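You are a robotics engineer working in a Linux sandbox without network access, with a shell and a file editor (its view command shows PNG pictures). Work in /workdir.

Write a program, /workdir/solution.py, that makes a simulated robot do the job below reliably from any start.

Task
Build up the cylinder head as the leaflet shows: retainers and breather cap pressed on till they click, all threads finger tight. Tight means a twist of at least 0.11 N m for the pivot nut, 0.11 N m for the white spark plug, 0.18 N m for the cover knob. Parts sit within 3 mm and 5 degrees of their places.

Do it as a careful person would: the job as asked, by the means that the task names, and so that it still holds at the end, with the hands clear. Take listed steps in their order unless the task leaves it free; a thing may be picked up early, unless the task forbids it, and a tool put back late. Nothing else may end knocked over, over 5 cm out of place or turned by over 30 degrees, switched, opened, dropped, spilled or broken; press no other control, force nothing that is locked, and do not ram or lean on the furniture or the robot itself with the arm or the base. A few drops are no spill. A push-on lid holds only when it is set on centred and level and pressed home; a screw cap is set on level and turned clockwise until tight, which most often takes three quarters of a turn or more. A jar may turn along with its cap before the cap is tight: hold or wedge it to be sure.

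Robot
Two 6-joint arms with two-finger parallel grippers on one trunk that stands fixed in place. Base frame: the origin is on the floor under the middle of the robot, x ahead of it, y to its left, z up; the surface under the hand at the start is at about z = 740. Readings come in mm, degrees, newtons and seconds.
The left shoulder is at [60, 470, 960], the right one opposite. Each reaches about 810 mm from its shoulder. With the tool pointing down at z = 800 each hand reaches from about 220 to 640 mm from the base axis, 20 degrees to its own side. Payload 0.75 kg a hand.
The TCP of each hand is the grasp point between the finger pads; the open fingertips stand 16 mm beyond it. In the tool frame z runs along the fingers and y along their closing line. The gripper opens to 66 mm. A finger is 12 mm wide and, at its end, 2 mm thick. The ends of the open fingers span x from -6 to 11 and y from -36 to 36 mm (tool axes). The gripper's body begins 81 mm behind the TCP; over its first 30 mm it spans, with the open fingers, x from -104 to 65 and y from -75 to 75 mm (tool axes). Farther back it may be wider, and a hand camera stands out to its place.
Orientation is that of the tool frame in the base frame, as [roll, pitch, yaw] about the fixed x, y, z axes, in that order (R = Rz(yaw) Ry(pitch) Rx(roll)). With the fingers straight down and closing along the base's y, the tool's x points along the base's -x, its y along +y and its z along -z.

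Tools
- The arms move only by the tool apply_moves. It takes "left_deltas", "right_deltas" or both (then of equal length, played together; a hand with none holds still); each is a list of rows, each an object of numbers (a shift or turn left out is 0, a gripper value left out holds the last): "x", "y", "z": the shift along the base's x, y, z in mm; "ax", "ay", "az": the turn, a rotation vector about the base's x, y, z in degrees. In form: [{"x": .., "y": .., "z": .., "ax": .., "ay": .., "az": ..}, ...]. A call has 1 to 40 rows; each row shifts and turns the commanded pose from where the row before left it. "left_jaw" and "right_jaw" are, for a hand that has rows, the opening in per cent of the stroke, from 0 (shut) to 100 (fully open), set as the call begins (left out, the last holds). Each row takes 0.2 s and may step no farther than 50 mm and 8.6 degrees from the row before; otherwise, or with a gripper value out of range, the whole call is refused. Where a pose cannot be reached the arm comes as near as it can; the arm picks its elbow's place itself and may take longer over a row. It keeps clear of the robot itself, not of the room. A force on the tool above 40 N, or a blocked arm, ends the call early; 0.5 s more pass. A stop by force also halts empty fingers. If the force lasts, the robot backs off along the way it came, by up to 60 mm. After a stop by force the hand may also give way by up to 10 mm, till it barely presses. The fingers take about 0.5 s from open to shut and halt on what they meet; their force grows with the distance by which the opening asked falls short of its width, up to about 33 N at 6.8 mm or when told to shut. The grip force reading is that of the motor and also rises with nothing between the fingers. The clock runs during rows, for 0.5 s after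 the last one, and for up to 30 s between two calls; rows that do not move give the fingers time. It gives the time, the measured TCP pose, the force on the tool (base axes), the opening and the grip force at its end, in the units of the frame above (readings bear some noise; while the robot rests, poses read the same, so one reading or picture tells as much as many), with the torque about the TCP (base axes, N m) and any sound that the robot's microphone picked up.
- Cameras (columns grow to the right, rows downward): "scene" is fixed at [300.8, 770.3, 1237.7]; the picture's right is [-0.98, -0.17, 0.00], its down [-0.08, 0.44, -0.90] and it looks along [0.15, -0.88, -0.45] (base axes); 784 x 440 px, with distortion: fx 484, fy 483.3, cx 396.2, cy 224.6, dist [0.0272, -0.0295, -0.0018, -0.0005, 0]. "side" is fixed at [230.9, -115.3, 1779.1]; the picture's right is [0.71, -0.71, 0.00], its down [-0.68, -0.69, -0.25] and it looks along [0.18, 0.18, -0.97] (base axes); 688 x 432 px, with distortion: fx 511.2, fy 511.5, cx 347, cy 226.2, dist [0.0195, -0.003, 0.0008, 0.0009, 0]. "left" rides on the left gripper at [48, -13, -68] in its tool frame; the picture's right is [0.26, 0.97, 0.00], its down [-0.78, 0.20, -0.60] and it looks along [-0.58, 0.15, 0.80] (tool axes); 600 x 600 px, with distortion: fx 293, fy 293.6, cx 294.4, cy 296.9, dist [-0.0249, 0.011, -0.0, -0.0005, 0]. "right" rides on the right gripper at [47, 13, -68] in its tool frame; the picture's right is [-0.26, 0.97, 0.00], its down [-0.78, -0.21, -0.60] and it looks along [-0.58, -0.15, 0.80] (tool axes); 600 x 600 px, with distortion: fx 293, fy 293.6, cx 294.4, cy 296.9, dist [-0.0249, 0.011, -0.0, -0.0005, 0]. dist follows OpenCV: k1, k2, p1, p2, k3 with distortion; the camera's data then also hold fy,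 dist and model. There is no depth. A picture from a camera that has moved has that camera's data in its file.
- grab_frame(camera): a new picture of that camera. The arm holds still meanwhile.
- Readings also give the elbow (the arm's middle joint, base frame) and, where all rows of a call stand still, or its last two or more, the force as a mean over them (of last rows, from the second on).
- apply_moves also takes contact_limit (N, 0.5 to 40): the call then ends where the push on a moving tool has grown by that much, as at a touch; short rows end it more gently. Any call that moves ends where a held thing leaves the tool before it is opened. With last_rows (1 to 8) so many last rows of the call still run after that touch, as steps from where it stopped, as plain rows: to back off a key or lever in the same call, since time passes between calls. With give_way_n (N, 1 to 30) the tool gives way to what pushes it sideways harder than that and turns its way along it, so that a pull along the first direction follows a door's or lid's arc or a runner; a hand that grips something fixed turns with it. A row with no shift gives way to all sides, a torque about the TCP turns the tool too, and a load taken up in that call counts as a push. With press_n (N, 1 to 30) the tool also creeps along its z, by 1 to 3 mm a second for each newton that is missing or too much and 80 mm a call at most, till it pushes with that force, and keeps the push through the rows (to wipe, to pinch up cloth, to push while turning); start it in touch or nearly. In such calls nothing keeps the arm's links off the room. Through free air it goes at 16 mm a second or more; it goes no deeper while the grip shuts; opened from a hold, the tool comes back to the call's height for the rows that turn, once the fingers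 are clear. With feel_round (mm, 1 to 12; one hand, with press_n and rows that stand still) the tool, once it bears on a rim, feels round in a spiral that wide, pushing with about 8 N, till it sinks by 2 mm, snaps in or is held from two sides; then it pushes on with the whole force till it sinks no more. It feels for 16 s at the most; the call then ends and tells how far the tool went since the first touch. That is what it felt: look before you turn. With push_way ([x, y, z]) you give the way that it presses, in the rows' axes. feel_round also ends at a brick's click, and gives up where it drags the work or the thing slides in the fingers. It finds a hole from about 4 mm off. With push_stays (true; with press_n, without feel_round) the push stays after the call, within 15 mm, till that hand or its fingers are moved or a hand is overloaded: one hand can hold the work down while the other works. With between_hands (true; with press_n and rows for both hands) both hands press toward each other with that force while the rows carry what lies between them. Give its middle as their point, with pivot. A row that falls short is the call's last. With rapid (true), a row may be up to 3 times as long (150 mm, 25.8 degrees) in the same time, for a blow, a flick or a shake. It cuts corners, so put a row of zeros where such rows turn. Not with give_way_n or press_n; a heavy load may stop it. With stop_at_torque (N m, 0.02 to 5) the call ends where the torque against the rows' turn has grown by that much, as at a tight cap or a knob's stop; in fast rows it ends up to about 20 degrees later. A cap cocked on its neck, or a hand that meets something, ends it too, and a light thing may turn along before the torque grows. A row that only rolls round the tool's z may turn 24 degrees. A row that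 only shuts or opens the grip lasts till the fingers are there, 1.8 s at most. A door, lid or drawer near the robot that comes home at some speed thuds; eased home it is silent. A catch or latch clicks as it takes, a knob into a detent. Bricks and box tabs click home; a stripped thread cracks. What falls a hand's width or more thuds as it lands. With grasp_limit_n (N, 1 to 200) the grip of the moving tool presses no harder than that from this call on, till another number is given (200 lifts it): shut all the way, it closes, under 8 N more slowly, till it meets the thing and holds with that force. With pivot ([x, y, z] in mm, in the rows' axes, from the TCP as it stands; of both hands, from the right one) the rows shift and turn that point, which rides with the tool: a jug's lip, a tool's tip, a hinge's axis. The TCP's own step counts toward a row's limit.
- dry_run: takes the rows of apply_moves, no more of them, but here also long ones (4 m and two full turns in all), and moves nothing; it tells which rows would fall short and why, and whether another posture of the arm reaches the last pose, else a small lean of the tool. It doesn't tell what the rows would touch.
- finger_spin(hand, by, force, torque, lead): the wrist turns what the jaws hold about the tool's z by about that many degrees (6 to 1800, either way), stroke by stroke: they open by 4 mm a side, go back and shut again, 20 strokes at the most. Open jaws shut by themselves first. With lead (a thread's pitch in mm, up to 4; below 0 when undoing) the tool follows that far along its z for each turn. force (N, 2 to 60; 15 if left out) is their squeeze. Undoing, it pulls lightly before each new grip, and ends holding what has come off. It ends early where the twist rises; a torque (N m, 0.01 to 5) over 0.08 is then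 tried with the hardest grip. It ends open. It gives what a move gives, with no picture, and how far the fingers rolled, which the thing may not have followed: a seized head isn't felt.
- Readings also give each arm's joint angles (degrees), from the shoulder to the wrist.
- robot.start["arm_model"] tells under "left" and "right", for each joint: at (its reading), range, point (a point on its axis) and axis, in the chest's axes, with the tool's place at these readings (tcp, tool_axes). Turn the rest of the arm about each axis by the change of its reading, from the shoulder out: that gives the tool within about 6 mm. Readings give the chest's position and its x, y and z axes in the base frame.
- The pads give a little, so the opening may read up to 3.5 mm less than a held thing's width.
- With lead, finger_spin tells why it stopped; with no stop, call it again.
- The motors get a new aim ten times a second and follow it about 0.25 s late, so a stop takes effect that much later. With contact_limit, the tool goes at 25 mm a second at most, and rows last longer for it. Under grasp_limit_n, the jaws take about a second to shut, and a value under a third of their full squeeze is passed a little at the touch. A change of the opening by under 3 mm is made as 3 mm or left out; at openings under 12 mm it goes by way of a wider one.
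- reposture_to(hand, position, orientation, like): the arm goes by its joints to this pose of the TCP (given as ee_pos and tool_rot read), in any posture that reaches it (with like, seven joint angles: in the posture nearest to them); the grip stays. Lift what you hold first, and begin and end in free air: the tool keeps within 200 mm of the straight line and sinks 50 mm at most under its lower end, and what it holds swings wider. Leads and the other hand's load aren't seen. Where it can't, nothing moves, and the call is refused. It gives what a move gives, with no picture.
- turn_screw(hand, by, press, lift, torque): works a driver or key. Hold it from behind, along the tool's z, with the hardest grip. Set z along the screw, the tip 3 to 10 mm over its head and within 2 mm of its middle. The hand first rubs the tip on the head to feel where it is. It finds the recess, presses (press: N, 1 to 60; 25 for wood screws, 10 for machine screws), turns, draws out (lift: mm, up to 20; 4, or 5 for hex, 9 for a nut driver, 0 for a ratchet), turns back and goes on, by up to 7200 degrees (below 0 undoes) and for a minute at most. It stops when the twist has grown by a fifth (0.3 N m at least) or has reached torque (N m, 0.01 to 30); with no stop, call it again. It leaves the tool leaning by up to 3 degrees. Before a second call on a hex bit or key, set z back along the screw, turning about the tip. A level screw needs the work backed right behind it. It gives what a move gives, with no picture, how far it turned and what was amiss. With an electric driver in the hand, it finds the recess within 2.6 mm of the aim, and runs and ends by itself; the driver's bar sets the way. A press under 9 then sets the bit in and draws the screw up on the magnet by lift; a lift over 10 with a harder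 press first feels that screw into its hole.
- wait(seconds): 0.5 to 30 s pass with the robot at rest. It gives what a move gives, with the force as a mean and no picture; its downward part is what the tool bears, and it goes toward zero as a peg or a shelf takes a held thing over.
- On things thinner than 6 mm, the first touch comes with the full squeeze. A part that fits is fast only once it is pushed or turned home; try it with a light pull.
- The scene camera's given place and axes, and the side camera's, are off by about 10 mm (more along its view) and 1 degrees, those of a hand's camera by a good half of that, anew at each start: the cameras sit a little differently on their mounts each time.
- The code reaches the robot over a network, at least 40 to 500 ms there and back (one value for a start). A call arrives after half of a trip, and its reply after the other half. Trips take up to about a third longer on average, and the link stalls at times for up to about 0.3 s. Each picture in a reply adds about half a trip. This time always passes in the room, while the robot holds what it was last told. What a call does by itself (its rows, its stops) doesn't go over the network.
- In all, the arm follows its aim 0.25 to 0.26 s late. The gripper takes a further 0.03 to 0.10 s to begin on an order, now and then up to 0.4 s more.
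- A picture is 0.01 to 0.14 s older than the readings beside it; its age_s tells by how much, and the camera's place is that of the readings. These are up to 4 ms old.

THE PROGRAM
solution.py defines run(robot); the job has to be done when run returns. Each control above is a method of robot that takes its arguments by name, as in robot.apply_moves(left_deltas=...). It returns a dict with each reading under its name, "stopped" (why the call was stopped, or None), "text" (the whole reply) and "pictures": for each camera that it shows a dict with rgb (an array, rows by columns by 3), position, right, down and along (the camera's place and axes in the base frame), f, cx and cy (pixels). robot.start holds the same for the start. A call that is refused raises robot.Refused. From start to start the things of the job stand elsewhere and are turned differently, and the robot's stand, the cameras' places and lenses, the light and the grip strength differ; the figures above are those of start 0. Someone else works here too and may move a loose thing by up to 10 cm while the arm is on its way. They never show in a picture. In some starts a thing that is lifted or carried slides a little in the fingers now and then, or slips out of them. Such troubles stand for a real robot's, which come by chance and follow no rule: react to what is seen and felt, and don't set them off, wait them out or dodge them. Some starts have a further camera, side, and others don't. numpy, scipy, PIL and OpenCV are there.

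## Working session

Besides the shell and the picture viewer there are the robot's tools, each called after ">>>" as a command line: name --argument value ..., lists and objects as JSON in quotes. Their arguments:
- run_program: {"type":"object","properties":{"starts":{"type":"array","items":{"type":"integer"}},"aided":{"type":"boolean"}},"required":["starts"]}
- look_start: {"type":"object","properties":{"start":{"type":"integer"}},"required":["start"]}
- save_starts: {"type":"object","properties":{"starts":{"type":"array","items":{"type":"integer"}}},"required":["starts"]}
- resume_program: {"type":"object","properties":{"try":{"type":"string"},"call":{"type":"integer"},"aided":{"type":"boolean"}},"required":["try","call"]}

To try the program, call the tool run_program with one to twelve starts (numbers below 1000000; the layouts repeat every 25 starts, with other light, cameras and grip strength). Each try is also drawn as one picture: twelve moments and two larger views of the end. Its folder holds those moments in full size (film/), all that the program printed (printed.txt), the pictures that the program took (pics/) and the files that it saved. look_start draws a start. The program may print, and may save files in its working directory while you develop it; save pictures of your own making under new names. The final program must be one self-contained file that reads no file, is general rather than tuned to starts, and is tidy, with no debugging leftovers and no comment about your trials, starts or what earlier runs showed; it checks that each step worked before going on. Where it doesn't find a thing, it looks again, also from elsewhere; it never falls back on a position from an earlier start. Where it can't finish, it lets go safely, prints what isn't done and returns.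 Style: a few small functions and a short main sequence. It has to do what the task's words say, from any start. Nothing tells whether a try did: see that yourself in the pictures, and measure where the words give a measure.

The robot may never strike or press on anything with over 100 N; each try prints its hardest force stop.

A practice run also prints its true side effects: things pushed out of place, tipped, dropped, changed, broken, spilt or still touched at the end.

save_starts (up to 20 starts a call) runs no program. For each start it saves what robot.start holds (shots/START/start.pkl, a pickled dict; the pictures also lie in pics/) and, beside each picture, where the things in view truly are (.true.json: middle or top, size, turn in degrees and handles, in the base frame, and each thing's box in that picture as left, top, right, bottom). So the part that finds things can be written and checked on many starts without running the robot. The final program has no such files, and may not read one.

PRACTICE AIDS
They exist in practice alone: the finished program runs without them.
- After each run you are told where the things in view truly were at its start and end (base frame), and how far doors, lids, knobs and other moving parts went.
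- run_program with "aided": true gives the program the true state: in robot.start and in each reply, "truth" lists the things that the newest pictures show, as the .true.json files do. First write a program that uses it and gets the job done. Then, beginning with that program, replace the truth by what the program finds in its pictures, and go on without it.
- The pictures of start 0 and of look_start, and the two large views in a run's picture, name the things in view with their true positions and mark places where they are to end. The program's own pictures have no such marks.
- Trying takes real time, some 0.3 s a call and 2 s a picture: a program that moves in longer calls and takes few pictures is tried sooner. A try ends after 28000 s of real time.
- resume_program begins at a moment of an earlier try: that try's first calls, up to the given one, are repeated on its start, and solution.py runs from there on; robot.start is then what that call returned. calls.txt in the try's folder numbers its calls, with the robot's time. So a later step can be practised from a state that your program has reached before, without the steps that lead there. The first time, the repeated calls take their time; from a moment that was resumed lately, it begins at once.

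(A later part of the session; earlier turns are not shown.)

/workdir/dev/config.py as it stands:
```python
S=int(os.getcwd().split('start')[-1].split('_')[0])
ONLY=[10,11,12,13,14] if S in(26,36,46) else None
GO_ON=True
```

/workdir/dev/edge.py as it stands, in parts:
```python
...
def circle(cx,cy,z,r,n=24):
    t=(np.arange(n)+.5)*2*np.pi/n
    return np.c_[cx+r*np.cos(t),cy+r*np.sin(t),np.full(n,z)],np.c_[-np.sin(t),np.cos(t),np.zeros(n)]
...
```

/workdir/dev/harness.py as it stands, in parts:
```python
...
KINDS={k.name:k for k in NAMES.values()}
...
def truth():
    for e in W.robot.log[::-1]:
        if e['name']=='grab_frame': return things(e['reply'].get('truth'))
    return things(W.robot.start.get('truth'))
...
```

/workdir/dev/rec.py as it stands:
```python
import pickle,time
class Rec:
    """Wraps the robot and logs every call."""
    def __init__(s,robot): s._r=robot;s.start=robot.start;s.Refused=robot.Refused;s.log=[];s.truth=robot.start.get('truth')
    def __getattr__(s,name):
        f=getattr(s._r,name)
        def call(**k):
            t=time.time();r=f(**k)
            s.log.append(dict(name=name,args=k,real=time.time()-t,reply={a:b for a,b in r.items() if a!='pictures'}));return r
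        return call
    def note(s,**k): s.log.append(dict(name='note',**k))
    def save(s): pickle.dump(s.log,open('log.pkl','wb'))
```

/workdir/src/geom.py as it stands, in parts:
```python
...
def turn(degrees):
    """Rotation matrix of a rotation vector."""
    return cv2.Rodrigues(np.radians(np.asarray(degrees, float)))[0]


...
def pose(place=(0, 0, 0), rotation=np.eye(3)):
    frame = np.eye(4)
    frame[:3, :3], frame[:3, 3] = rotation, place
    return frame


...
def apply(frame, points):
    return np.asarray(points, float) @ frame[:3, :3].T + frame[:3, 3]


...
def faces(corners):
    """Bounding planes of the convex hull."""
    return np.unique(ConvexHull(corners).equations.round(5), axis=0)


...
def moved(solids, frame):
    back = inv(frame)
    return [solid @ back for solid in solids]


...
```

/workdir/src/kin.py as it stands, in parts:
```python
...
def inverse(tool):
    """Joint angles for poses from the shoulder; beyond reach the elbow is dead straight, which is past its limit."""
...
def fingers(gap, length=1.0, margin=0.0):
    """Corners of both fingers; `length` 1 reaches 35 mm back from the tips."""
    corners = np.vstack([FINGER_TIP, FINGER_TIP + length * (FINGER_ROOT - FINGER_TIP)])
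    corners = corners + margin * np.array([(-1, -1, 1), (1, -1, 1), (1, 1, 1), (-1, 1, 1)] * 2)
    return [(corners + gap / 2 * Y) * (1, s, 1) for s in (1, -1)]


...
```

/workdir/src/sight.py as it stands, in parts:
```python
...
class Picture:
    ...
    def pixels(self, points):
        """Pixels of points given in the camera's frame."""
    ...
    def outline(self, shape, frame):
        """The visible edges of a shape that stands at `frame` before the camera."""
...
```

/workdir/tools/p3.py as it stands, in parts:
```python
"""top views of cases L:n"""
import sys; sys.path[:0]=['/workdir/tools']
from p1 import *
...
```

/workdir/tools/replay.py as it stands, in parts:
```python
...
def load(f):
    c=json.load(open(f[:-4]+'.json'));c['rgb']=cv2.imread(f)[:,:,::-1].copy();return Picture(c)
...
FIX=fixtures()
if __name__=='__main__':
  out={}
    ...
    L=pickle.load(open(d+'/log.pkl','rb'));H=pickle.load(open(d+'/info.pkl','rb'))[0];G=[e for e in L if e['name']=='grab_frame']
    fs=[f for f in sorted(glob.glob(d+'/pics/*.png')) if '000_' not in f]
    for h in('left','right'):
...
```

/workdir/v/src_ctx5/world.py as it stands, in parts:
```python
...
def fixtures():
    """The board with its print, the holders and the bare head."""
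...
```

View /workdir/runs/022_start26/film.png

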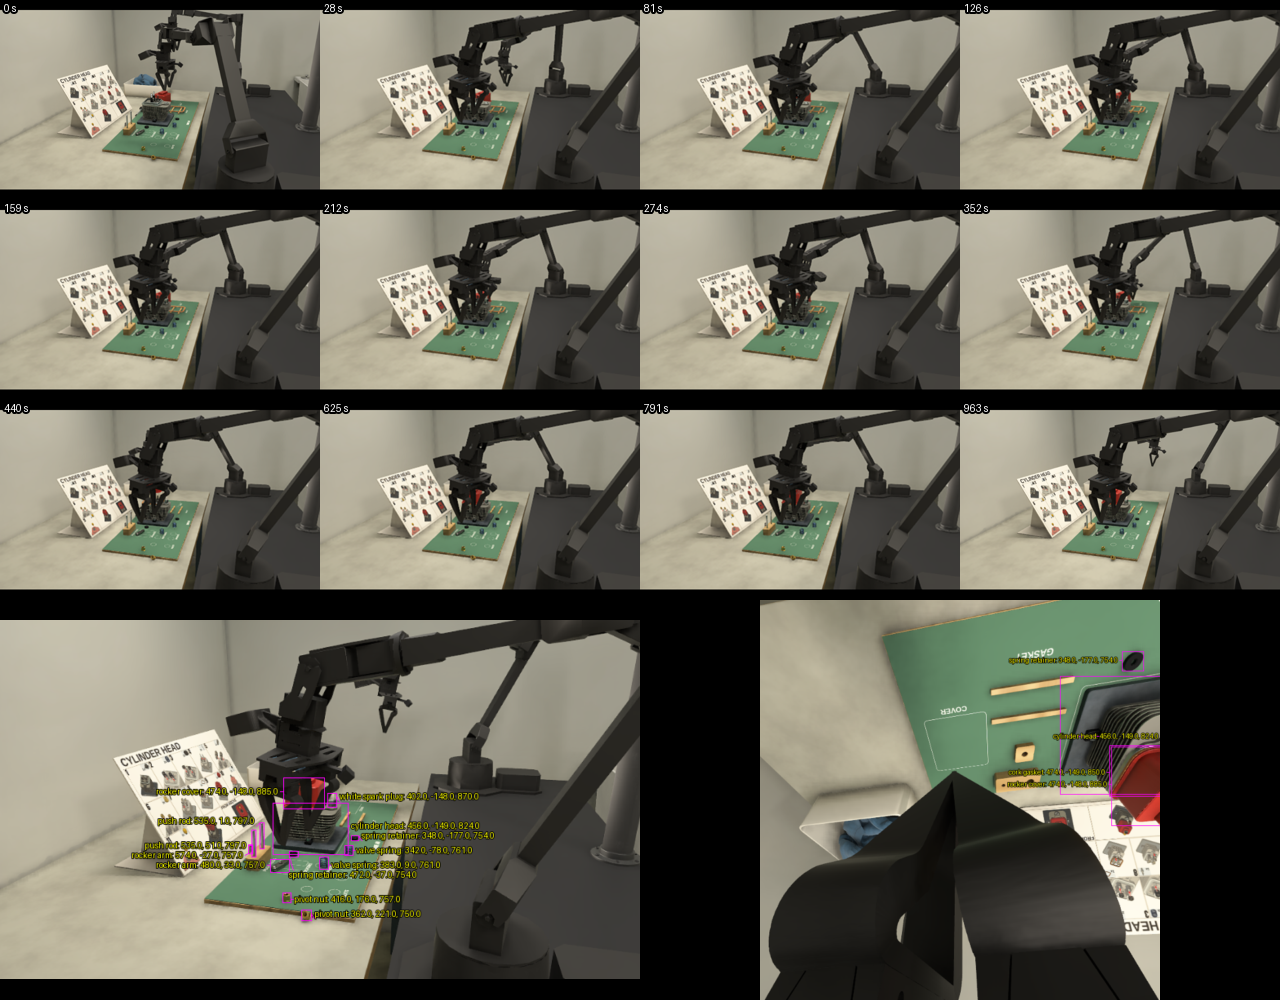

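```bash
cd /workdir; sed -n '15,60p' runs/022_start34/log.txt | cut -c1-200; echo; grep -v "  gauge\|  near\|confirm\| plan" runs/022_start36/log.txt | sed -n '15,70p' | cut -c1-200;  echo; grep -v "  gauge\|  near\|confirm\| plan" runs/022_start46/log.txt | sed -n '15,45p' | cut -c1-200
```

```text
24 == spring#0 placed=False t=50 real=136 cpu=45
24  plan spring right cost 5 lean 18 w 19 gap 31 final True tilt 18
26  confirm [-141.8  138.9    6.2] tilt 42.7 yaw 53 0.53 |true [-147.  131.   11.] err [0.9 2.3 2.9] yaw 88 tilt 0
26  plan spring right cost 8 lean -18 w 19 gap 31 final True tilt 25
28   near 0.82 miss [-0.7  5.2  6.2] |true [-147.  131.   11.] err [2.2 3.8 2.8] yaw 88 tilt 0
30   near 0.77 miss [-1.   0.6 -0.1] |true [-147.  131.   11.] err [2.1 3.5 2.7] yaw 88 tilt 0
32   near 0.69 miss [-1.1  0.1 -3.4] |true [-147.  131.   11.] err [2.1 2.5 2.4] yaw 88 tilt 0
34   near 0.64 miss [-1.1 -0.3 -1.1] |true [-147.  131.   11.] err [2.1 2.4 1.8] yaw 88 tilt 0
37   gauge 0.79  [-139.4  137.6   40.4] tilt 38.9 yaw 48 dhold [-1.2 -0.1 -1.6] [-0.2  4.4 -0. ] gap 18.4 |true [-146.  130.   49.] err [ 1.9  2.9 -0.4] yaw 89 tilt 2
39   gauge 0.70  [ -4.   21.4 150. ] tilt 5.2 yaw 164 dhold [-0.8  0.2 -1. ] [-0.2 -1.  -0.3] gap 18.4 |true [ -2.  21. 161.] err [-1.1  0.1 -0.5] yaw -160 tilt 39
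41   gauge 0.68  [ -2.7  20.7 128.1] tilt 3.4 yaw 165 dhold [-0.3  0.5 -0.9] [ 0.2  2.6 -0.4] gap 18.2 |true [ -1.  21. 140.] err [-2.3 -0.1 -1.5] yaw -162 tilt 48
43   gauge 0.68  [ -3.4  19.9 128.1] tilt 1.7 yaw 165 dhold [-0.4  0.3 -1.7] [-0.3  3.2 -0.8] gap 18.2 |true [ -1.  20. 140.] err [-2.7 -0.2 -1.4] yaw -161 tilt 45
45   gauge 0.68 SLID [  1.1  19.5 130.3] tilt 4.2 yaw 158 dhold [ 0. -0.  0.] [0. 0. 0.] gap 18.2 |true [ -2.  20. 144.] err [ 3.4 -1.3 -3.2] yaw -160 tilt 45
47   gauge 0.68  [ -6.4  23.1 132.1] tilt 1.4 yaw 167 dhold [ 0.1 -0.2 -0. ] [0.9 0.6 1.9] gap 18.2 |true [-10.  24. 146.] err [ 3.6 -0.7 -3.4] yaw -152 tilt 47
49   gauge 0.71  [ -6.5  22.  130.3] tilt 1.8 yaw 163 dhold [ 0.1 -0.2 -0.8] [-0.6 -0.3  0.1] gap 18.2 |true [-10.  22. 145.] err [ 3.7 -0.2 -4.3] yaw -154 tilt 46
51   gauge 0.75  [ -4.7  19.9 130.7] tilt 1.8 yaw 167 dhold [ 0.1 -0.1 -1.5] [0.8 0.1 1.6] gap 18.2 |true [ -8.  20. 146.] err [ 3.4  0.2 -4.9] yaw -152 tilt 46
53   gauge 0.74  [ -5.6  22.7 121.2] tilt 2.1 yaw 167 dhold [ 0.1 -0.2  0.4] [0.6 0.4 1.3] gap 18.2 |true [ -9.  23. 135.] err [ 3.5  0.  -3.3] yaw -151 tilt 46
55   gauge 0.77  [ -4.8  22.6 110.9] tilt 1.3 yaw 165 dhold [-0.2  0.2  0.4] [ 0.5  0.6 -0. ] gap 17.9 |true [ -9.  23. 125.] err [ 4.3 -0.2 -3.6] yaw -146 tilt 45
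55   caught [-13.2  24.2 128.2] roll -111.6 F [-2.1, -1.7, 16.5] T [-0.33, -0.06, -0.06] gap 17.9  
57   gauge 0.72  [ -5.1  23.4 130.5] tilt 2.0 yaw 166 dhold [-0.   0.1 -0.5] [ 0.5 -0.   0.5] gap 17.9 |true [ -9.  24. 146.] err [ 4.2 -0.4 -5. ] yaw -145 tilt 45
59   gauge 0.76  [ -4.3  20.8 129.8] tilt 0.5 yaw 165 dhold [-0.1  0.1  1. ] [0.5 0.4 0.2] gap 17.9 |true [ -8.  21. 144.] err [ 3.7 -0.1 -3.7] yaw -146 tilt 45
61   gauge 0.76  [ -3.9  20.5 132.5] tilt 0.2 yaw 164 dhold [-0.1  0.1  1.3] [0.4 0.4 0.1] gap 17.9 |true [ -8.  21. 146.] err [ 4.1 -0.5 -3. ] yaw -147 tilt 46
63   gauge 0.74  [ -5.3  21.8 119.7] tilt 1.4 yaw 165 dhold [-0.2  0.2 -1. ] [0.9 0.6 0.7] gap 17.9 |true [ -9.  23. 136.] err [ 3.8 -1.  -5.8] yaw -146 tilt 45
65   gauge 0.74  [ -4.8  22.9 109.5] tilt 0.4 yaw 164 dhold [-0.1  0.2 -1.2] [0.5 0.1 0. ] gap 17.9 |true [ -9.  23. 126.] err [ 4.2 -0.  -6. ] yaw -147 tilt 45
65   caught [-13.3  24.3 128.3] roll -110.1 F [0.9, 4.0, 16.0] T [-0.35, -0.01, -0.08] gap 17.9  
67   gauge 0.76  [ -4.3  24.  135. ] tilt 1.0 yaw 165 dhold [ 0.   0.1 -1.4] [ 0.5 -0.3  0.4] gap 17.9 |true [ -8.  24. 151.] err [ 3.9 -0.  -5.5] yaw -146 tilt 45
69   gauge 0.74  [ -2.9  18.8 135.9] tilt 1.6 yaw 165 dhold [-0.1  0.1 -0.8] [0.7 0.3 0.7] gap 17.9 |true [ -7.  20. 151.] err [ 4.2 -0.9 -4.6] yaw -146 tilt 46
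71   gauge 0.73  [ -3.2  20.9 133.7] tilt 1.2 yaw 164 dhold [-0.1  0.1  1. ] [0.7 0.6 0.6] gap 17.9 |true [ -7.  22. 148.] err [ 3.8 -0.9 -3.8] yaw -147 tilt 45
73   gauge 0.78  [ -2.1  21.  129.3] tilt 1.6 yaw 164 dhold [-0.1  0.1 -0.5] [0.8 0.2 0.7] gap 17.9 |true [ -6.  22. 145.] err [ 4.  -0.7 -5.2] yaw -146 tilt 45
75   gauge 0.78  [ -3.1  20.4 127.5] tilt 0.4 yaw 165 dhold [-0.1  0.1 -0.8] [0.4 0.2 0.4] gap 17.9 |true [ -7.  21. 143.] err [ 3.8 -0.5 -5. ] yaw -146 tilt 46
77   gauge 0.72  [ -3.9  19.4 129.9] tilt 0.8 yaw 165 dhold [-0.1  0.1  0. ] [0.6 0.2 0.5] gap 17.9 |true [ -8.  20. 145.] err [ 4.1 -0.4 -4.6] yaw -146 tilt 46
79   gauge 0.76  [ -2.4  22.  132. ] tilt 0.5 yaw 165 dhold [-0.1  0.1 -0.2] [0.5 0.2 0.3] gap 17.9 |true [ -6.  22. 147.] err [ 3.5 -0.  -4.5] yaw -147 tilt 46
81   gauge 0.68  [ -2.4  23.5 127.1] tilt 0.5 yaw 164 dhold [-0.   0.2 -0.6] [ 0.5 -0.1  0.1] gap 17.9 |true [ -6.  24. 143.] err [ 3.5 -0.5 -5.4] yaw -147 tilt 46
81   caught [-11.1  24.8 145.2] roll -110.2 F [2.7, 3.4, 6.8] T [-0.1, 0.08, 0.09] gap 17.9  
83   gauge 0.79 SLID [-10.2  24.5 137.9] tilt 5.0 yaw 159 dhold [0. 0. 0.] [0. 0. 0.] gap 17.9 |true [ -7.  25. 150.] err [-2.4 -0.8 -1.6] yaw -147 tilt 46
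85   gauge 0.79  [ -8.5  20.7 130.3] tilt 0.2 yaw 165 dhold [-0.  -0.  -0.2] [-0.2  0.1 -0.2] gap 17.9 |true [ -6.  22. 143.] err [-2.5 -1.3 -2.2] yaw -143 tilt 51
87   gauge 0.77  [ -5.5  21.2 131.5] tilt 0.9 yaw 166 dhold [-0.   0.  -0.6] [0.2 0.2 0.3] gap 17.9 |true [ -4.  22. 145.] err [-1.7 -0.8 -3. ] yaw -144 tilt 52
89   gauge 0.74  [ -5.7  19.3 132.2] tilt 0.8 yaw 164 dhold [ 0.   0.  -0.4] [ 0.2 -0.1  0.1] gap 17.9 |true [ -4.  20. 145.] err [-1.8 -0.7 -2.3] yaw -145 tilt 52
91   gauge 0.72  [ -6.   21.2 134.4] tilt 1.2 yaw 165 dhold [ 0.  -0.  -0.4] [0.3 0.3 0.3] gap 17.9 |true [ -4.  22. 147.] err [-2.2 -0.7 -2.2] yaw -144 tilt 52
93   gauge 0.75  [ -7.4  23.5 132.7] tilt 1.3 yaw 165 dhold [ 0.1  0.  -0.1] [-0.1 -0.3 -0.2] gap 17.9 |true [ -5.  24. 145.] err [-2.3 -0.8 -1.8] yaw -143 tilt 51
95   gauge 0.77  [ -4.7  20.4 133. ] tilt 0.6 yaw 165 dhold [ 0.1  0.  -0.4] [-0.1 -0.3 -0.3] gap 17.9 |true [ -3.  21. 146.] err [-1.8 -0.7 -2.5] yaw -144 tilt 52
97   gauge 0.76  [ -2.4  21.9 125.6] tilt 0.3 yaw 165 dhold [ 0.2  0.  -0.5] [ 0.3 -0.5 -0.1] gap 17.9 |true [  0.  23. 139.] err [-2.4 -1.1 -2.9] yaw -144 tilt 52
97   caught [ -5.3  23.  140.8] roll -111.8 F [-3.8, -6.1, 3.0] T [-0.08, -0.06, 0.06] gap 17.9  
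99   gauge 0.81  [ -2.1  22.3 135. ] tilt 0.4 yaw 165 dhold [0.2 0.  0.4] [ 0.1 -0.4 -0. ] gap 17.9 |true [  0.  23. 147.] err [-2.1 -0.6 -1.5] yaw -143 tilt 52
101   gauge 0.75  [ -6.2  21.  129.2] tilt 3.4 yaw 165 dhold [ 1.1 -0.  -0.5] [ 0.7 -2.6  0.1] gap 17.9 |true [ -3.  22. 142.] err [-2.6 -0.8 -2.3] yaw -143 tilt 51
103   gauge 0.79  [ -3.2  22.2 129.1] tilt 2.2 yaw 165 dhold [ 0.1 -0.   0.6] [ 0.2 -0.1  0.2] gap 17.9 |true [ -2.  23. 141.] err [-1.6 -0.7 -1.4] yaw -144 tilt 54

24 == plug#10 placed=False t=42 real=129 cpu=44
49  inspect 0.78 False [-54.5   0.4  83.9] tilt 1.6 yaw 105 |true [-54.   0. 124.] err [ 0.4 -0.2 -1.1] yaw 45 tilt 0
49 !! SETBACK plug the spark plug does not sit right F [2.8, 4.4, -3.9] T [0.15, 0.08, 0.02] gap 17.2  
50 == plug#10 placed=False t=111 real=235 cpu=57
70  inspect 0.76 False [-52.   -5.7  77.8] tilt 7.4 yaw 103 |true [-54.   0. 124.] err [ 0.  -1.  -7.6] yaw 45 tilt 0
70 !! SETBACK plug the spark plug does not sit right F [-1.8, -0.3, -3.8] T [0.08, -0.08, -0.08] gap 17.2  
72 == plug#10 placed=False t=136 real=285 cpu=64
81 !! SETBACK plug the fingers did not close on the spark plug F [-0.3, 0.6, 3.8] T [-0.04, 0.16, -0.08] gap 22.5  
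84 == plug#10 placed=False t=154 real=321 cpu=68
91 !! SETBACK plug the fingers did not close on the spark plug F [-6.4, -5.6, 0.5] T [0.16, -0.31, -0.01] gap 22.4  
95 == plug#10 placed=False t=168 real=348 cpu=71
123  inspect 0.67 True [-55.5  -0.8  92.2] tilt 1.6 yaw 47 |true [-54.   0. 124.] err [-0.6 -0.2  7.2] yaw 44 tilt 0
123 == plug#10 placed=True t=201 real=419 cpu=82
123  stroke right 240 lean 0 [  42.8   15.1  105.1    0.6   60.  -122.1] [ 41.9  15.1 105.    0.6  60.  117. ]
132   twist [-54.1  -1.4 121.7] roll 116.5 F [7.6, 5.0, -0.4] T [-0.2, 0.19, 0.15] gap 22.4  
136   twist [-54.4   0.4 122.1] roll 116.8 F [5.8, 4.9, -0.1] T [-0.1, 0.19, 0.11] gap 22.4  
143   twist [-53.9  -1.7 121.2] roll 116.5 F [4.7, 3.8, 0.8] T [-0.06, -0.03, 0.11] gap 22.4  
147   twist [-54.8   2.1 119.9] roll 116.6 F [4.0, 4.9, -0.9] T [0.04, 0.17, 0.09] gap 22.4  
153   stop [-50.5   0.1 119. ] roll 32.2 F [-1.1, 0.5, 0.2] T [0.07, -0.13, -0.02] gap 19.9 stopped in row 36 (right hand): the torque grew by the amount asked; the commanded pose is now the measured 
155  tight [-54.2   0.   87.8] tilt 0.0 yaw 45 |true [-54.   0. 121.] err [-0.2  0.   5.8] yaw 172 tilt 0
155 == gasket#11 placed=False t=341 real=699 cpu=86
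199   caught [ 65.2   2.2 117.8] roll -58.6 F [1.0, 2.1, 2.9] T [-0.14, 0.08, -0.06] gap 7.3  
215   caught [ 66.1   1.9 116.6] roll -58.3 F [-0.5, 0.1, 2.5] T [-0.15, 0.04, 0.05] gap 7.3  
231   caught [ 66.    1.5 118.2] roll -58.7 F [1.6, 1.5, 3.6] T [-0.14, 0.02, -0.02] gap 7.3  
247   caught [ 66.4  -0.1 118.9] roll -58.1 F [0.3, 1.8, 3.5] T [-0.12, 0.06, -0.09] gap 7.3  
263   caught [ 66.9   0.5 116.2] roll -59.2 F [0.9, 1.9, 3.0] T [-0.06, 0.11, -0.06] gap 7.3  
279   caught [ 64.4   1.1 114.6] roll -56.7 F [-1.0, -0.1, 2.4] T [-0.12, 0.09, -0.09] gap 7.3  
295   caught [ 64.1   2.5 124.5] roll -57.8 F [3.0, 1.7, -0.1] T [0.11, -0.06, -0.04] gap 7.3  
311   caught [ 65.4   0.2 125.1] roll -59.5 F [-2.5, 0.6, 2.0] T [-0.12, 0.02, -0.03] gap 7.3  
327   caught [ 64.9   0.8 117.1] roll -58.9 F [2.7, 2.0, 2.7] T [-0.11, 0.09, -0.07] gap 7.3  
343   caught [ 66.6   1.1 118. ] roll -56.9 F [-1.0, -1.9, 2.5] T [-0.13, 0.06, 0.03] gap 7.3  
345 !! SETBACK gasket the gasket does not go in F [-1.2, -0.4, -4.8] T [-0.03, -0.11, -0.06] gap 7.3  
348 Traceback (most recent call last):
  File "/workdir/src/job.py", line 326, in install
    carry(team, part)
    ~~~~~^^^^^^^^^^^^
  File "/workdir/src/job.py", line 217, in carry
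  File "/workdir/src/job.py", line 195, in insert
    raise Setback("the " + kind.name + " does not go in")
arm.Setback: the gasket does not go in

During handling of the above exception, another exception occurred:

Traceback (most recent call last):
  File "/workdir/dev/harness.py", line 91, in run
    if not parts[n].done and not install(team,parts[n]) and not C.get('GO_ON'): break
                                 ~~~~~~~^^^^^^^^^^^^^^^
  File "/workdir/src/job.py", line 337, in install
    recover(team)
    ~~~~~~~^^^^^^
  File "/workdir/src/job.py", line 305, in recover
    set_aside(arm, aside_ends([arm], team.scene, arm.held))
                   ~~~~~~~~~~^^^^^^^^^^^^^^^^^^^^^^^^^^^^^
  File "/workdir/src/plan.py", line 102, in aside_ends
    stands = [(spot, turn(yaw * Z), rest) for spot in free_spots(arms, scene, part) for yaw in range(0, 360, 30) for rest in rests]
                                                      ~~~~~~~~~~^^^^^^^^^^^^^^^^^^^

24 == plug#10 placed=False t=50 real=135 cpu=44
51   caught [-52.8  -0.1 145.1] roll 53.4 F [-7.4, -6.3, 17.7] T [-0.04, 0.12, -0.08] gap 11.2  
69  inspect 0.87 False [-49.3  -2.5  86.2] tilt 3.5 yaw -49 |true [-54.   0. 124.] err [ 2.6 -1.4  1.1] yaw -14 tilt 0
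69 !! SETBACK plug the spark plug does not sit right F [1.2, 1.6, -4.4] T [0.01, -0.18, -0.01] gap 17.2  
71 == plug#10 placed=False t=149 real=306 cpu=64
99  inspect 0.86 True [-55.1   0.2  90.3] tilt 1.2 yaw -14 |true [-54.   0. 124.] err [-1.5  0.9  5.3] yaw -15 tilt 0
99 == plug#10 placed=True t=186 real=382 cpu=75
99  stroke right 240 lean 0 [  51.    27.4   85.     2.1   68.4 -113.3] [ 50.3  27.3  85.2   2.1  68.3 126. ]
109   twist [-54.5  -1.2 122.2] roll 126.0 F [5.5, 4.9, -0.3] T [0.12, 0.02, 0.08] gap 22.6  
113   twist [-54.6  -0.2 120.4] roll 125.8 F [7.2, 9.0, -0.3] T [-0.18, 0.1, 0.15] gap 22.5  
118   twist [-54.3  -0.5 120.5] roll 125.9 F [2.8, 2.0, 0.1] T [0.06, -0.16, 0.12] gap 22.5  
122   twist [-54.4  -1.1 119.5] roll 125.9 F [6.1, 7.0, -0.3] T [-0.21, 0.07, 0.13] gap 22.5  
130   stop [-53.1  -0.8 119. ] roll 38.4 F [-1.3, -0.6, 0.7] T [0.04, -0.1, -0.08] gap 19.9 stopped in row 35 (right hand): the torque grew by the amount asked; the commanded pose is now the measured 
132  tight [-54.2   0.   87.8] tilt 0.0 yaw -15 |true [-54.  -1. 120.] err [-0.2  1.   6.8] yaw 109 tilt 0
132 == gasket#11 placed=False t=334 real=652 cpu=80
138   weak look right 0.6123348017621145
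140   weak look right 0.6137339055793991
142   weak look right 0.5965665236051502
144   weak look right 0.6111111111111112
176   caught [ 66.    3.1 125.8] roll -48.8 F [6.9, 6.8, 1.8] T [-0.11, 0.1, -0.04] gap 7.3  
192   caught [ 66.1   2.6 123.7] roll -49.6 F [12.5, 11.2, 0.3] T [-0.11, 0.03, -0.07] gap 7.3  
208   caught [ 64.9   3.3 121.1] roll -48.5 F [12.1, 11.0, -1.2] T [-0.16, 0.01, -0.06] gap 7.3  
224   caught [ 64.7   3.6 125.4] roll -48.9 F [3.6, 3.6, 3.5] T [-0.02, 0.12, -0.08] gap 7.3  
240   caught [ 64.7   3.4 120.4] roll -49.0 F [10.2, 9.7, 0.5] T [-0.1, 0.03, -0.06] gap 7.3  
256   caught [ 65.8   3.3 119.6] roll -48.6 F [0.3, 0.4, 2.7] T [-0.06, -0.02, -0.07] gap 7.3  
272   caught [ 64.7   3.5 123. ] roll -48.9 F [13.1, 11.8, -0.3] T [-0.08, 0.05, -0.09] gap 7.3  
288   caught [ 64.4   4.8 125. ] roll -49.4 F [2.0, 2.8, 3.7] T [-0.13, 0.07, -0.06] gap 7.3  
304   caught [ 64.2   3.  123.4] roll -49.2 F [12.7, 11.6, -1.1] T [-0.12, 0.06, -0.09] gap 7.3  
320   caught [ 65.5   4.  125.7] roll -49.4 F [1.4, 2.1, 3.7] T [-0.12, 0.01, -0.11] gap 7.3  
322 !! SETBACK gasket the gasket does not go in F [-5.7, -5.7, -3.8] T [0.01, -0.11, 0.03] gap 7.3  
325 Traceback (most recent call last):
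```

```bash
cd /workdir; cat > tools/over.py <<'EOF'
"""over.py run crop scale cols calls...: pictures with the model drawn (crop round the pads; suffix n = no overlay) -> v/a.png"""
import sys; sys.path[:0]=['/workdir/tools','/workdir/dev']
from replay import load,glob,json,pickle
from harness import *
FIX=fixtures()
def draw(p,shape,frame,im,sc,col=(0,0,255)):
    _,uv,_,_=p.outline(shape,frame)
    for u,v in uv: cv2.circle(im,(int((u+.5)*sc),int((v+.5)*sc)),0,col,-1)
def entries(run):
    run=run if '/' in run else '/workdir/runs/'+run
    L=pickle.load(open(f'{run}/log.pkl','rb'));fs=[f for f in sorted(glob.glob(run+'/pics/*.png'),key=lambda f:int(f.split('/')[-1].split('_')[0])) if '/000_' not in f]
    first=L[0].get('first',0) if L[0]['name']=='note' else 0
    out={};n=first;k=0;G=sum(e['name']=='grab_frame' for e in L);fs=fs[len(fs)-G:]
    for e in L:
        if e['name']!='note': n+=1
        if e['name']=='grab_frame': cur=out[n]=dict(f=fs[k],truth=e['reply'].get('truth'));k+=1
        elif e['name']=='note' and e.get('call') in out: out[e['call']].update(e)
    return out
def picture(e):
    p=load(e['f']);p.pose=e['pose'];hand=[faces(f) for f in fingers(e['gap'],2.2,.5)];p.blind=moved(hand,inv(e['seat']));p.fingers=moved(hand,e['tool']);return p
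if __name__=='__main__':
    run,crop,sc,cols=sys.argv[1:5];crop,sc,cols=int(crop),float(sc),int(cols);EE={};ims=[]
    for a in sys.argv[5:]:
        if ':' in a: run,a=a.split(':')
        E=EE[run]=EE.get(run) or entries(run);e=E[int(a.rstrip('n'))];p=picture(e)
        im=cv2.resize((255*(p.rgb[:,:,::-1]/255.)**.65).astype(np.uint8),None,fx=sc,fy=sc,interpolation=cv2.INTER_CUBIC)
        if a[-1]!='n':
            draw(p,FIX,inv(e['pose']),im,sc,(0,255,0))
            for name,f in e['parts']: draw(p,KINDS[name].shape,inv(e['pose'])@f,im,sc,(255,255,0))
            if e['held']: draw(p,KINDS[e['held']].shape,inv(e['seat'])@e['hold'],im,sc)
        c=p.pixels(apply(inv(e['seat']),(apply(e['hold'],KINDS[e['held']].middle)+PAD)/2 if e['held'] else PAD+20*Z));u,v=np.clip(c-crop/2,0,600-crop)
        im=im[int(v*sc):int(v*sc)+int(crop*sc),int(u*sc):int(u*sc)+int(crop*sc)][::-1,::-1].copy();cv2.putText(im,a,(4,14),0,.5,(0,255,255));ims.append(im)
    ims+=[ims[0]*0]*(-len(ims)%cols);cv2.imwrite('/workdir/v/a.png',np.vstack([np.hstack(ims[k:k+cols]) for k in range(0,len(ims),cols)]))
EOF
python3 tools/over.py 022_start34 200 2 4 26n 26 28n 28 37n 37 41n 41; sed -n '/gasket#11/,/^199/p' runs/022_start36/log.txt | cut -c1-200
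```

```text
155 == gasket#11 placed=False t=341 real=699 cpu=86
155  plan gasket right cost 4 lean 0 w 9 gap 21 final True tilt 0
157  confirm [ -75.  -166.     9.1] tilt 0.0 yaw 180 0.42 |true [ -75. -165.   10.] err [ 0.  -1.   1.1] yaw 0 tilt 0
157  plan gasket right cost 4 lean 0 w 9 gap 21 final True tilt 0
159   near 0.85 miss [-2.7 -3.5 -7.3] |true [ -75. -165.   10.] err [ 0.5 -0.7  0. ] yaw 0 tilt 0
161   near 0.85 miss [ 2.4 -1.1 -3.3] |true [ -75. -165.   10.] err [ 0.5 -1.   0.2] yaw 0 tilt 0
163   near 0.81 miss [-0.7 -2.  -3.1] |true [ -75. -165.   10.] err [ 0.4 -0.6 -0.1] yaw 0 tilt 0
165   near 0.83 miss [ 4.2 -0.1 -0.6] |true [ -75. -165.   10.] err [ 0.4 -1.2  0.1] yaw 0 tilt 0
167   near 0.82 miss [ 3.5 -0.7 -1.2] |true [ -75. -165.   10.] err [ 0.4 -1.1 -0.1] yaw 0 tilt 0
171   gauge 0.70  [ -78.6 -165.7   53. ] tilt 4.3 yaw 0 dhold [-0.   0.8 -0.1] [-1.2 -0.3 -0.3] gap 7.3 |true [ -79. -164.   55.] err [ 0.6 -1.7 -0. ] yaw 0 tilt 3
173   gauge 0.71  [ 21.1  -1.2 169.9] tilt 0.9 yaw -0 dhold [ 0.   0.7 -0.3] [-1.2 -0.2 -0.3] gap 7.3 |true [ 21.  -1. 171.] err [ 0.2 -0.2  0.9] yaw 0 tilt 1
175   gauge 0.73  [ 19.5   1.4 160.8] tilt 1.1 yaw -0 dhold [-0.   0.8 -0.3] [-1.2 -0.2 -0.3] gap 7.3 |true [ 20.   2. 162.] err [-0.5 -0.6  0.8] yaw 0 tilt 2
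177   gauge 0.75  [ 17.8  -0.2 154.7] tilt 2.5 yaw -0 dhold [-0.2  0.2 -0.4] [-0.6 -0.4 -0.4] gap 7.3 |true [ 18.   1. 156.] err [-0.1 -1.2  0.7] yaw 0 tilt 2
179   gauge 0.78  [ 22.2  -0.2 157.2] tilt 0.5 yaw -1 dhold [ 0.   0.1 -0.4] [-0.7 -0.2 -0.3] gap 7.3 |true [ 22.   1. 158.] err [ 0.2 -1.2  1.2] yaw -1 tilt 1
181   gauge 0.72  [ 18.8   1.5 159.5] tilt 1.9 yaw 0 dhold [-0.   0.8 -0.2] [-1.2 -0.3 -0.2] gap 7.3 |true [ 19.   2. 160.] err [-0.1 -0.5  1.5] yaw 0 tilt 2
183   gauge 0.76  [ 20.8   2.  160.6] tilt 0.6 yaw 0 dhold [ 0.   0.8 -0.2] [-1.2 -0.1 -0.2] gap 7.3 |true [ 21.   3. 161.] err [-0.2 -1.   1.6] yaw 0 tilt 2
185   gauge 0.76  [ 19.1  -0.2 160.6] tilt 1.5 yaw -0 dhold [ 0.   0.2 -0.4] [-0.7 -0.3 -0.4] gap 7.3 |true [ 19.   1. 162.] err [ 0.2 -1.2  0.6] yaw 0 tilt 1
187   gauge 0.71  [ 20.3   2.  124.6] tilt 0.7 yaw 1 dhold [-0.   0.8 -0.1] [-1.1 -0.2 -0.1] gap 7.3 |true [ 20.   3. 126.] err [ 0.4 -1.1  0.6] yaw 0 tilt 2
189   gauge 0.73  [ 20.1   1.6 121.7] tilt 0.5 yaw -0 dhold [-0.   0.8 -0.2] [-1.3 -0.2 -0.2] gap 7.3 |true [ 20.   2. 123.] err [ 0.1 -0.4  0.7] yaw 0 tilt 2
191   gauge 0.79  [ 18.4   0.2 120.1] tilt 1.3 yaw -1 dhold [-0.3 -0.1 -0.2] [-0.5 -0.8 -0.8] gap 7.3 |true [ 18.   2. 121.] err [ 0.4 -1.9  1.1] yaw 0 tilt 2
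193   gauge 0.74  [ 18.5   1.9 120.9] tilt 1.7 yaw 1 dhold [-0.2  0.8 -0.2] [-1.1 -0.8 -0.4] gap 7.3 |true [ 18.   3. 122.] err [ 0.5 -1.1  0.9] yaw 1 tilt 2
195   gauge 0.83 SLID [ 21.8   2.  111.5] tilt 1.6 yaw 0 dhold [ 0. -0.  0.] [0. 0. 0.] gap 7.3 |true [ 21.   3. 121.] err [ 0.7 -1.  -7.5] yaw 0 tilt 2
197   gauge 0.80 SLID [ 17.8  -0.4 127.9] tilt 0.8 yaw 0 dhold [ 0. -0.  0.] [0. 0. 0.] gap 7.3 |true [ 18.   1. 129.] err [-0.1 -1.4  0.9] yaw 0 tilt 2
199   gauge 0.74  [ 20.4   1.8 113. ] tilt 1.2 yaw 1 dhold [-0.   0.4 -0.1] [-0.2  0.5  0.3] gap 7.3 |true [ 20.   3. 114.] err [ 0.5 -1.2  1. ] yaw 1 tilt 2
```

View /workdir/v/a.png

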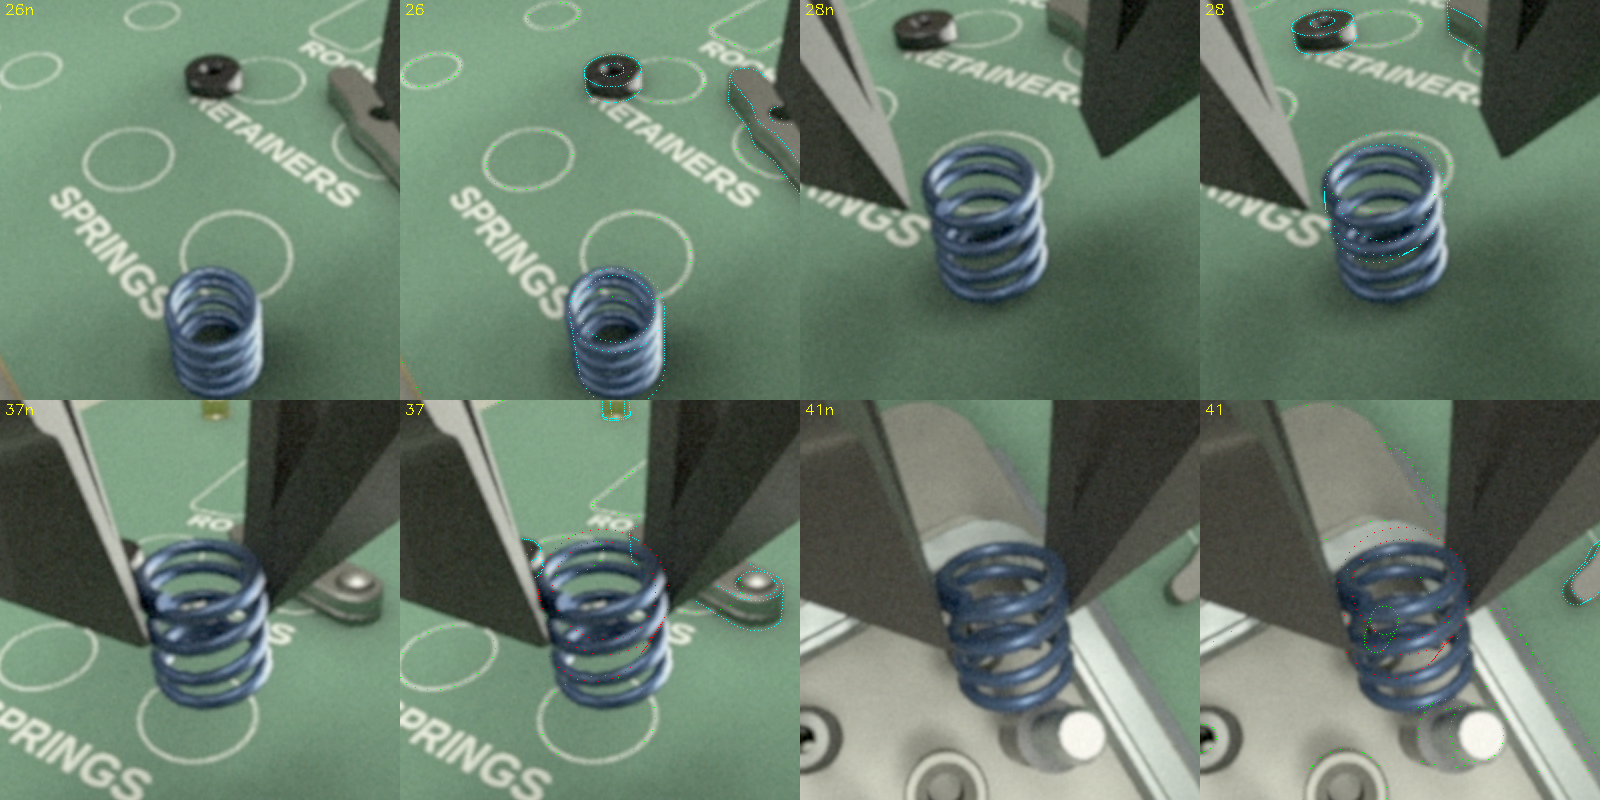

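```bash
cd /workdir; cat > tools/cq.py <<'EOF'
"""cq.py run first last: commanded vs read joints (command integrated from the last anchor/stop)"""
import sys; sys.path[:0]=['/workdir/tools','/workdir/dev']
from harness import *
np.set_printoptions(precision=2)
def moves(run):
    L=pickle.load(open(f'/workdir/runs/{run}/log.pkl','rb'));n=L[0].get('first',0) if L[0]['name']=='note' else 0;C={}
    for e in L:
        if e['name']=='note': continue
        n+=1;a,r=e['args'],e['reply']
        for s,sh in(('left',np.array([60,470,960])),('right',np.array([60,-470,960]))):
            P=lambda p,o:pose(np.array(p)-sh,Rotation.from_euler('xyz',o,degrees=True).as_matrix())
            if e['name']=='reposture_to' and a['hand']==s: C[s]=P(a['position'],a['orientation'])
            elif e['name']=='apply_moves' and s+'_deltas' in a and s in C:
                for row in a[s+'_deltas']:
                    v=np.array([row.get(k,0) for k in('x','y','z','ax','ay','az')],float);C[s]=pose(C[s][:3,3]+v[:3],turn(v[3:])@C[s][:3,:3])
                if r['stopped']: C[s]=P(r[s+'_ee_pos'],r[s+'_tool_rot'])
            else: continue
            yield n,s,inverse(C[s]),inverse(P(r[s+'_ee_pos'],r[s+'_tool_rot'])),e
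if __name__=='__main__':
    last=None
    for n,s,c,q,e in moves(sys.argv[1]):
        if int(sys.argv[2])<=n<=int(sys.argv[3]): print(n,s[0],len(e['args'].get(s+'_deltas',[])),'q',q.round(1),'dq',(q-last[1]).round(1),'dc',(c-last[0]).round(1),'u',(c-q-sag(q)).round(2),'F',e['reply'][s+'_force'],f"{e['real']:.1f}s")
        last=c,q
EOF
python3 tools/cq.py 022_start26 147 164; python3 tools/cq.py 022_start26 226 246;  python3 tools/over.py 022_start26 300 1.3 4 154 156 160 162
```

```text
147 r 29 q [  42.9   27.7   83.1    2.6   69.5 -111.4] dq [   0.1   -0.6   -0.9    1.7    1.8 -124.8] dc [   0.6   -2.4    1.6    0.5   -1.5 -124.1] u [ 0.56 -0.74  3.06 -1.2  -3.35  0.65] F [0.1, 0.2, 0.4] 6.1s
148 r 4 q [  42.8   26.8   75.5    3.3   79.2 -111.4] dq [-0.1 -0.9 -7.6  0.6  9.6 -0. ] dc [-0.3 -2.2 -7.4  1.   9.5 -0.1] u [ 0.34 -2.1   3.35 -0.85 -3.5   0.54] F [-0.3, 0.5, -5.0] 1.1s
149 r 12 q [ 22.9  21.  106.4   2.9  52.3 -72. ] dq [-19.9  -5.8  30.9  -0.3 -26.9  39.4] dc [-19.9  -3.5  29.7  -1.3 -25.9  40.6] u [ 0.32 -0.    2.01 -1.82 -2.53  1.76] F [4.0, 2.8, -2.8] 3.9s
151 r 16 q [ 18.   16.1 115.3   1.   47.1  13.8] dq [-4.9 -4.9  8.9 -1.9 -5.2 85.8] dc [-5.9 -3.9  7.4 -0.2 -3.2 84. ] u [-0.67  0.93  0.51 -0.05 -0.58 -0.06] F [8.0, 3.5, -2.0] 6.0s
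153 r 5 q [ 17.7  20.3 116.7   1.   41.9  14.2] dq [-0.3  4.2  1.4 -0.1 -5.2  0.4] dc [-0.1  5.7  1.2  0.1 -5.3 -0.3] u [-0.48  2.39  0.26  0.1  -0.69 -0.76] F [0.9, 1.5, 2.9] 3.6s
155 r 2 q [ 17.7  23.2 116.9   0.3  38.3  14.1] dq [-0.   2.9  0.2 -0.6 -3.6 -0.1] dc [ 0.4  3.  -0.1 -1.  -3.4  1. ] u [-0.02  2.47 -0.07 -0.3  -0.4   0.34] F [0.4, 0.7, 3.5] 0.9s
157 r 3 q [ 17.7  23.6 117.    0.4  37.5  14.4] dq [-0.   0.5  0.1  0.1 -0.8  0.2] dc [-0.   0.2  0.1  0.  -0.3 -0.1] u [-0.07  2.22 -0.05 -0.35  0.03  0.03] F [2.5, 0.7, 3.1] 1.2s
159 r 3 q [ 17.7  23.6 117.2   0.3  37.5  14.4] dq [ 0.  -0.   0.2 -0.1 -0.   0. ] dc [-0.  -0.   0.1  0.1 -0.  -0.6] u [-0.12  2.19 -0.1  -0.16  0.03 -0.55] F [0.4, 0.3, 2.1] 1.1s
161 r 3 q [ 17.7  23.6 117.2   0.3  37.4  14.4] dq [-0.   0.   0.1  0.  -0.1 -0. ] dc [-0.  -0.   0.1 -0.  -0.   0.2] u [-0.13  2.15 -0.07 -0.17  0.05 -0.33] F [-0.2, 0.7, 1.9] 1.1s
163 r 3 q [ 17.7  23.7 117.3   0.3  37.4  14.5] dq [0.  0.1 0.  0.  0.  0.1] dc [-0.  -0.   0.   0.   0.  -0.1] u [-0.15  2.09 -0.09 -0.21  0.07 -0.47] F [1.3, 0.0, 1.2] 1.1s
164 r 3 q [ 17.7  23.7 117.2   0.4  37.6  14.4] dq [-0.   0.  -0.1  0.   0.1 -0.1] dc [0. 0. 0. 0. 0. 0.] u [-0.13  2.06 -0.04 -0.25 -0.05 -0.41] F [1.6, 0.1, 2.4] 3.1s
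226 r 4 q [  0.2  26.4  93.3   0.9  62.3 105.1] dq [-0.  -3.1 -1.8 -0.1  6.   0. ] dc [-0.1 -5.2 -2.5  0.1  5.9 -0.2] u [-0.03 -1.43 -0.5   0.14  0.18 -0.23] F [0.9, -1.0, -8.5] 4.1s
228 r 22 q [37.4 36.2 49.6  0.7 94.6 33.5] dq [ 37.2   9.7 -43.7  -0.2  32.2 -71.5] dc [ 37.3  11.2 -42.7  -0.2  31.8 -71.3] u [ 0.07  0.21  0.59  0.06 -0.26  0.01] F [2.0, 2.7, -0.2] 12.4s
230 r 3 q [37.4 37.  49.7  0.5 94.1 32.8] dq [-0.   0.8  0.1 -0.2 -0.4 -0.7] dc [-0.2  0.7 -0.2 -0.2 -0.6 -1. ] u [-0.07  0.05  0.27  0.   -0.41 -0.23] F [-7.5, -5.2, -4.2] 4.9s
232 r 3 q [37.3 36.6 50.8  0.7 92.9 33.2] dq [-0.  -0.5  1.1  0.1 -1.2  0.4] dc [ 0.  -1.4  0.1  0.1 -0.3  0.4] u [-0.02 -0.94 -0.69 -0.02  0.5  -0.18] F [14.8, 12.1, 0.1] 3.9s
234 r 3 q [37.3 36.2 51.2  0.7 92.5 33.1] dq [ 0.  -0.4  0.3  0.  -0.4 -0.1] dc [-0.  -0.6  0.6  0.  -0.5 -0.4] u [-0.06 -1.11 -0.45 -0.04  0.41 -0.53] F [12.2, 8.7, -1.0] 3.7s
236 r 3 q [37.3 35.7 51.3  0.6 92.4 32.9] dq [ 0.  -0.4  0.2 -0.1 -0.1 -0.2] dc [-0.  -0.4  0.4 -0.1 -0.3 -0. ] u [-0.07 -1.06 -0.25 -0.    0.24 -0.37] F [15.0, 12.2, 0.7] 4.4s
238 r 3 q [37.4 35.7 60.5  0.6 82.9 32.8] dq [ 0.  -0.   9.2  0.1 -9.4 -0.1] dc [-0.   0.6  9.4  0.1 -9.3  0.5] u [-0.12 -0.42 -0.01  0.02  0.34  0.16] F [6.5, 5.3, -0.6] 3.8s
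240 r 3 q [37.4 35.6 60.9  0.7 82.3 33.3] dq [-0.  -0.1  0.4  0.1 -0.6  0.5] dc [-0.  -0.1 -0.2 -0.1 -0.2  0.1] u [-0.11 -0.43 -0.55 -0.09  0.72 -0.21] F [8.6, 7.5, -1.1] 3.8s
242 r 3 q [37.4 35.4 61.   0.7 82.5 32.8] dq [ 0.  -0.3  0.1  0.   0.1 -0.5] dc [-0.  -0.9  0.2 -0.  -0.  -0.4] u [-0.15 -1.09 -0.44 -0.14  0.54 -0.17] F [12.6, 10.4, -2.2] 4.1s
244 r 4 q [37.3 35.9 61.2  0.7 82.1 32.6] dq [-0.   0.6  0.2 -0.  -0.4 -0.1] dc [-0.   2.2  0.8  0.  -0.5 -0.1] u [-0.14  0.52  0.21 -0.11  0.38 -0.14] F [1.0, 0.6, 4.7] 5.5s
246 r 2 q [37.4 35.9 61.3  0.7 82.2 32.7] dq [ 0.  -0.1  0.1  0.1  0.   0. ] dc [-0.  -1.1 -0.5  0.1  0.1 -0. ] u [-0.17 -0.5  -0.38 -0.07  0.43 -0.19] F [-2.9, -1.3, -4.5] 11.1s
```

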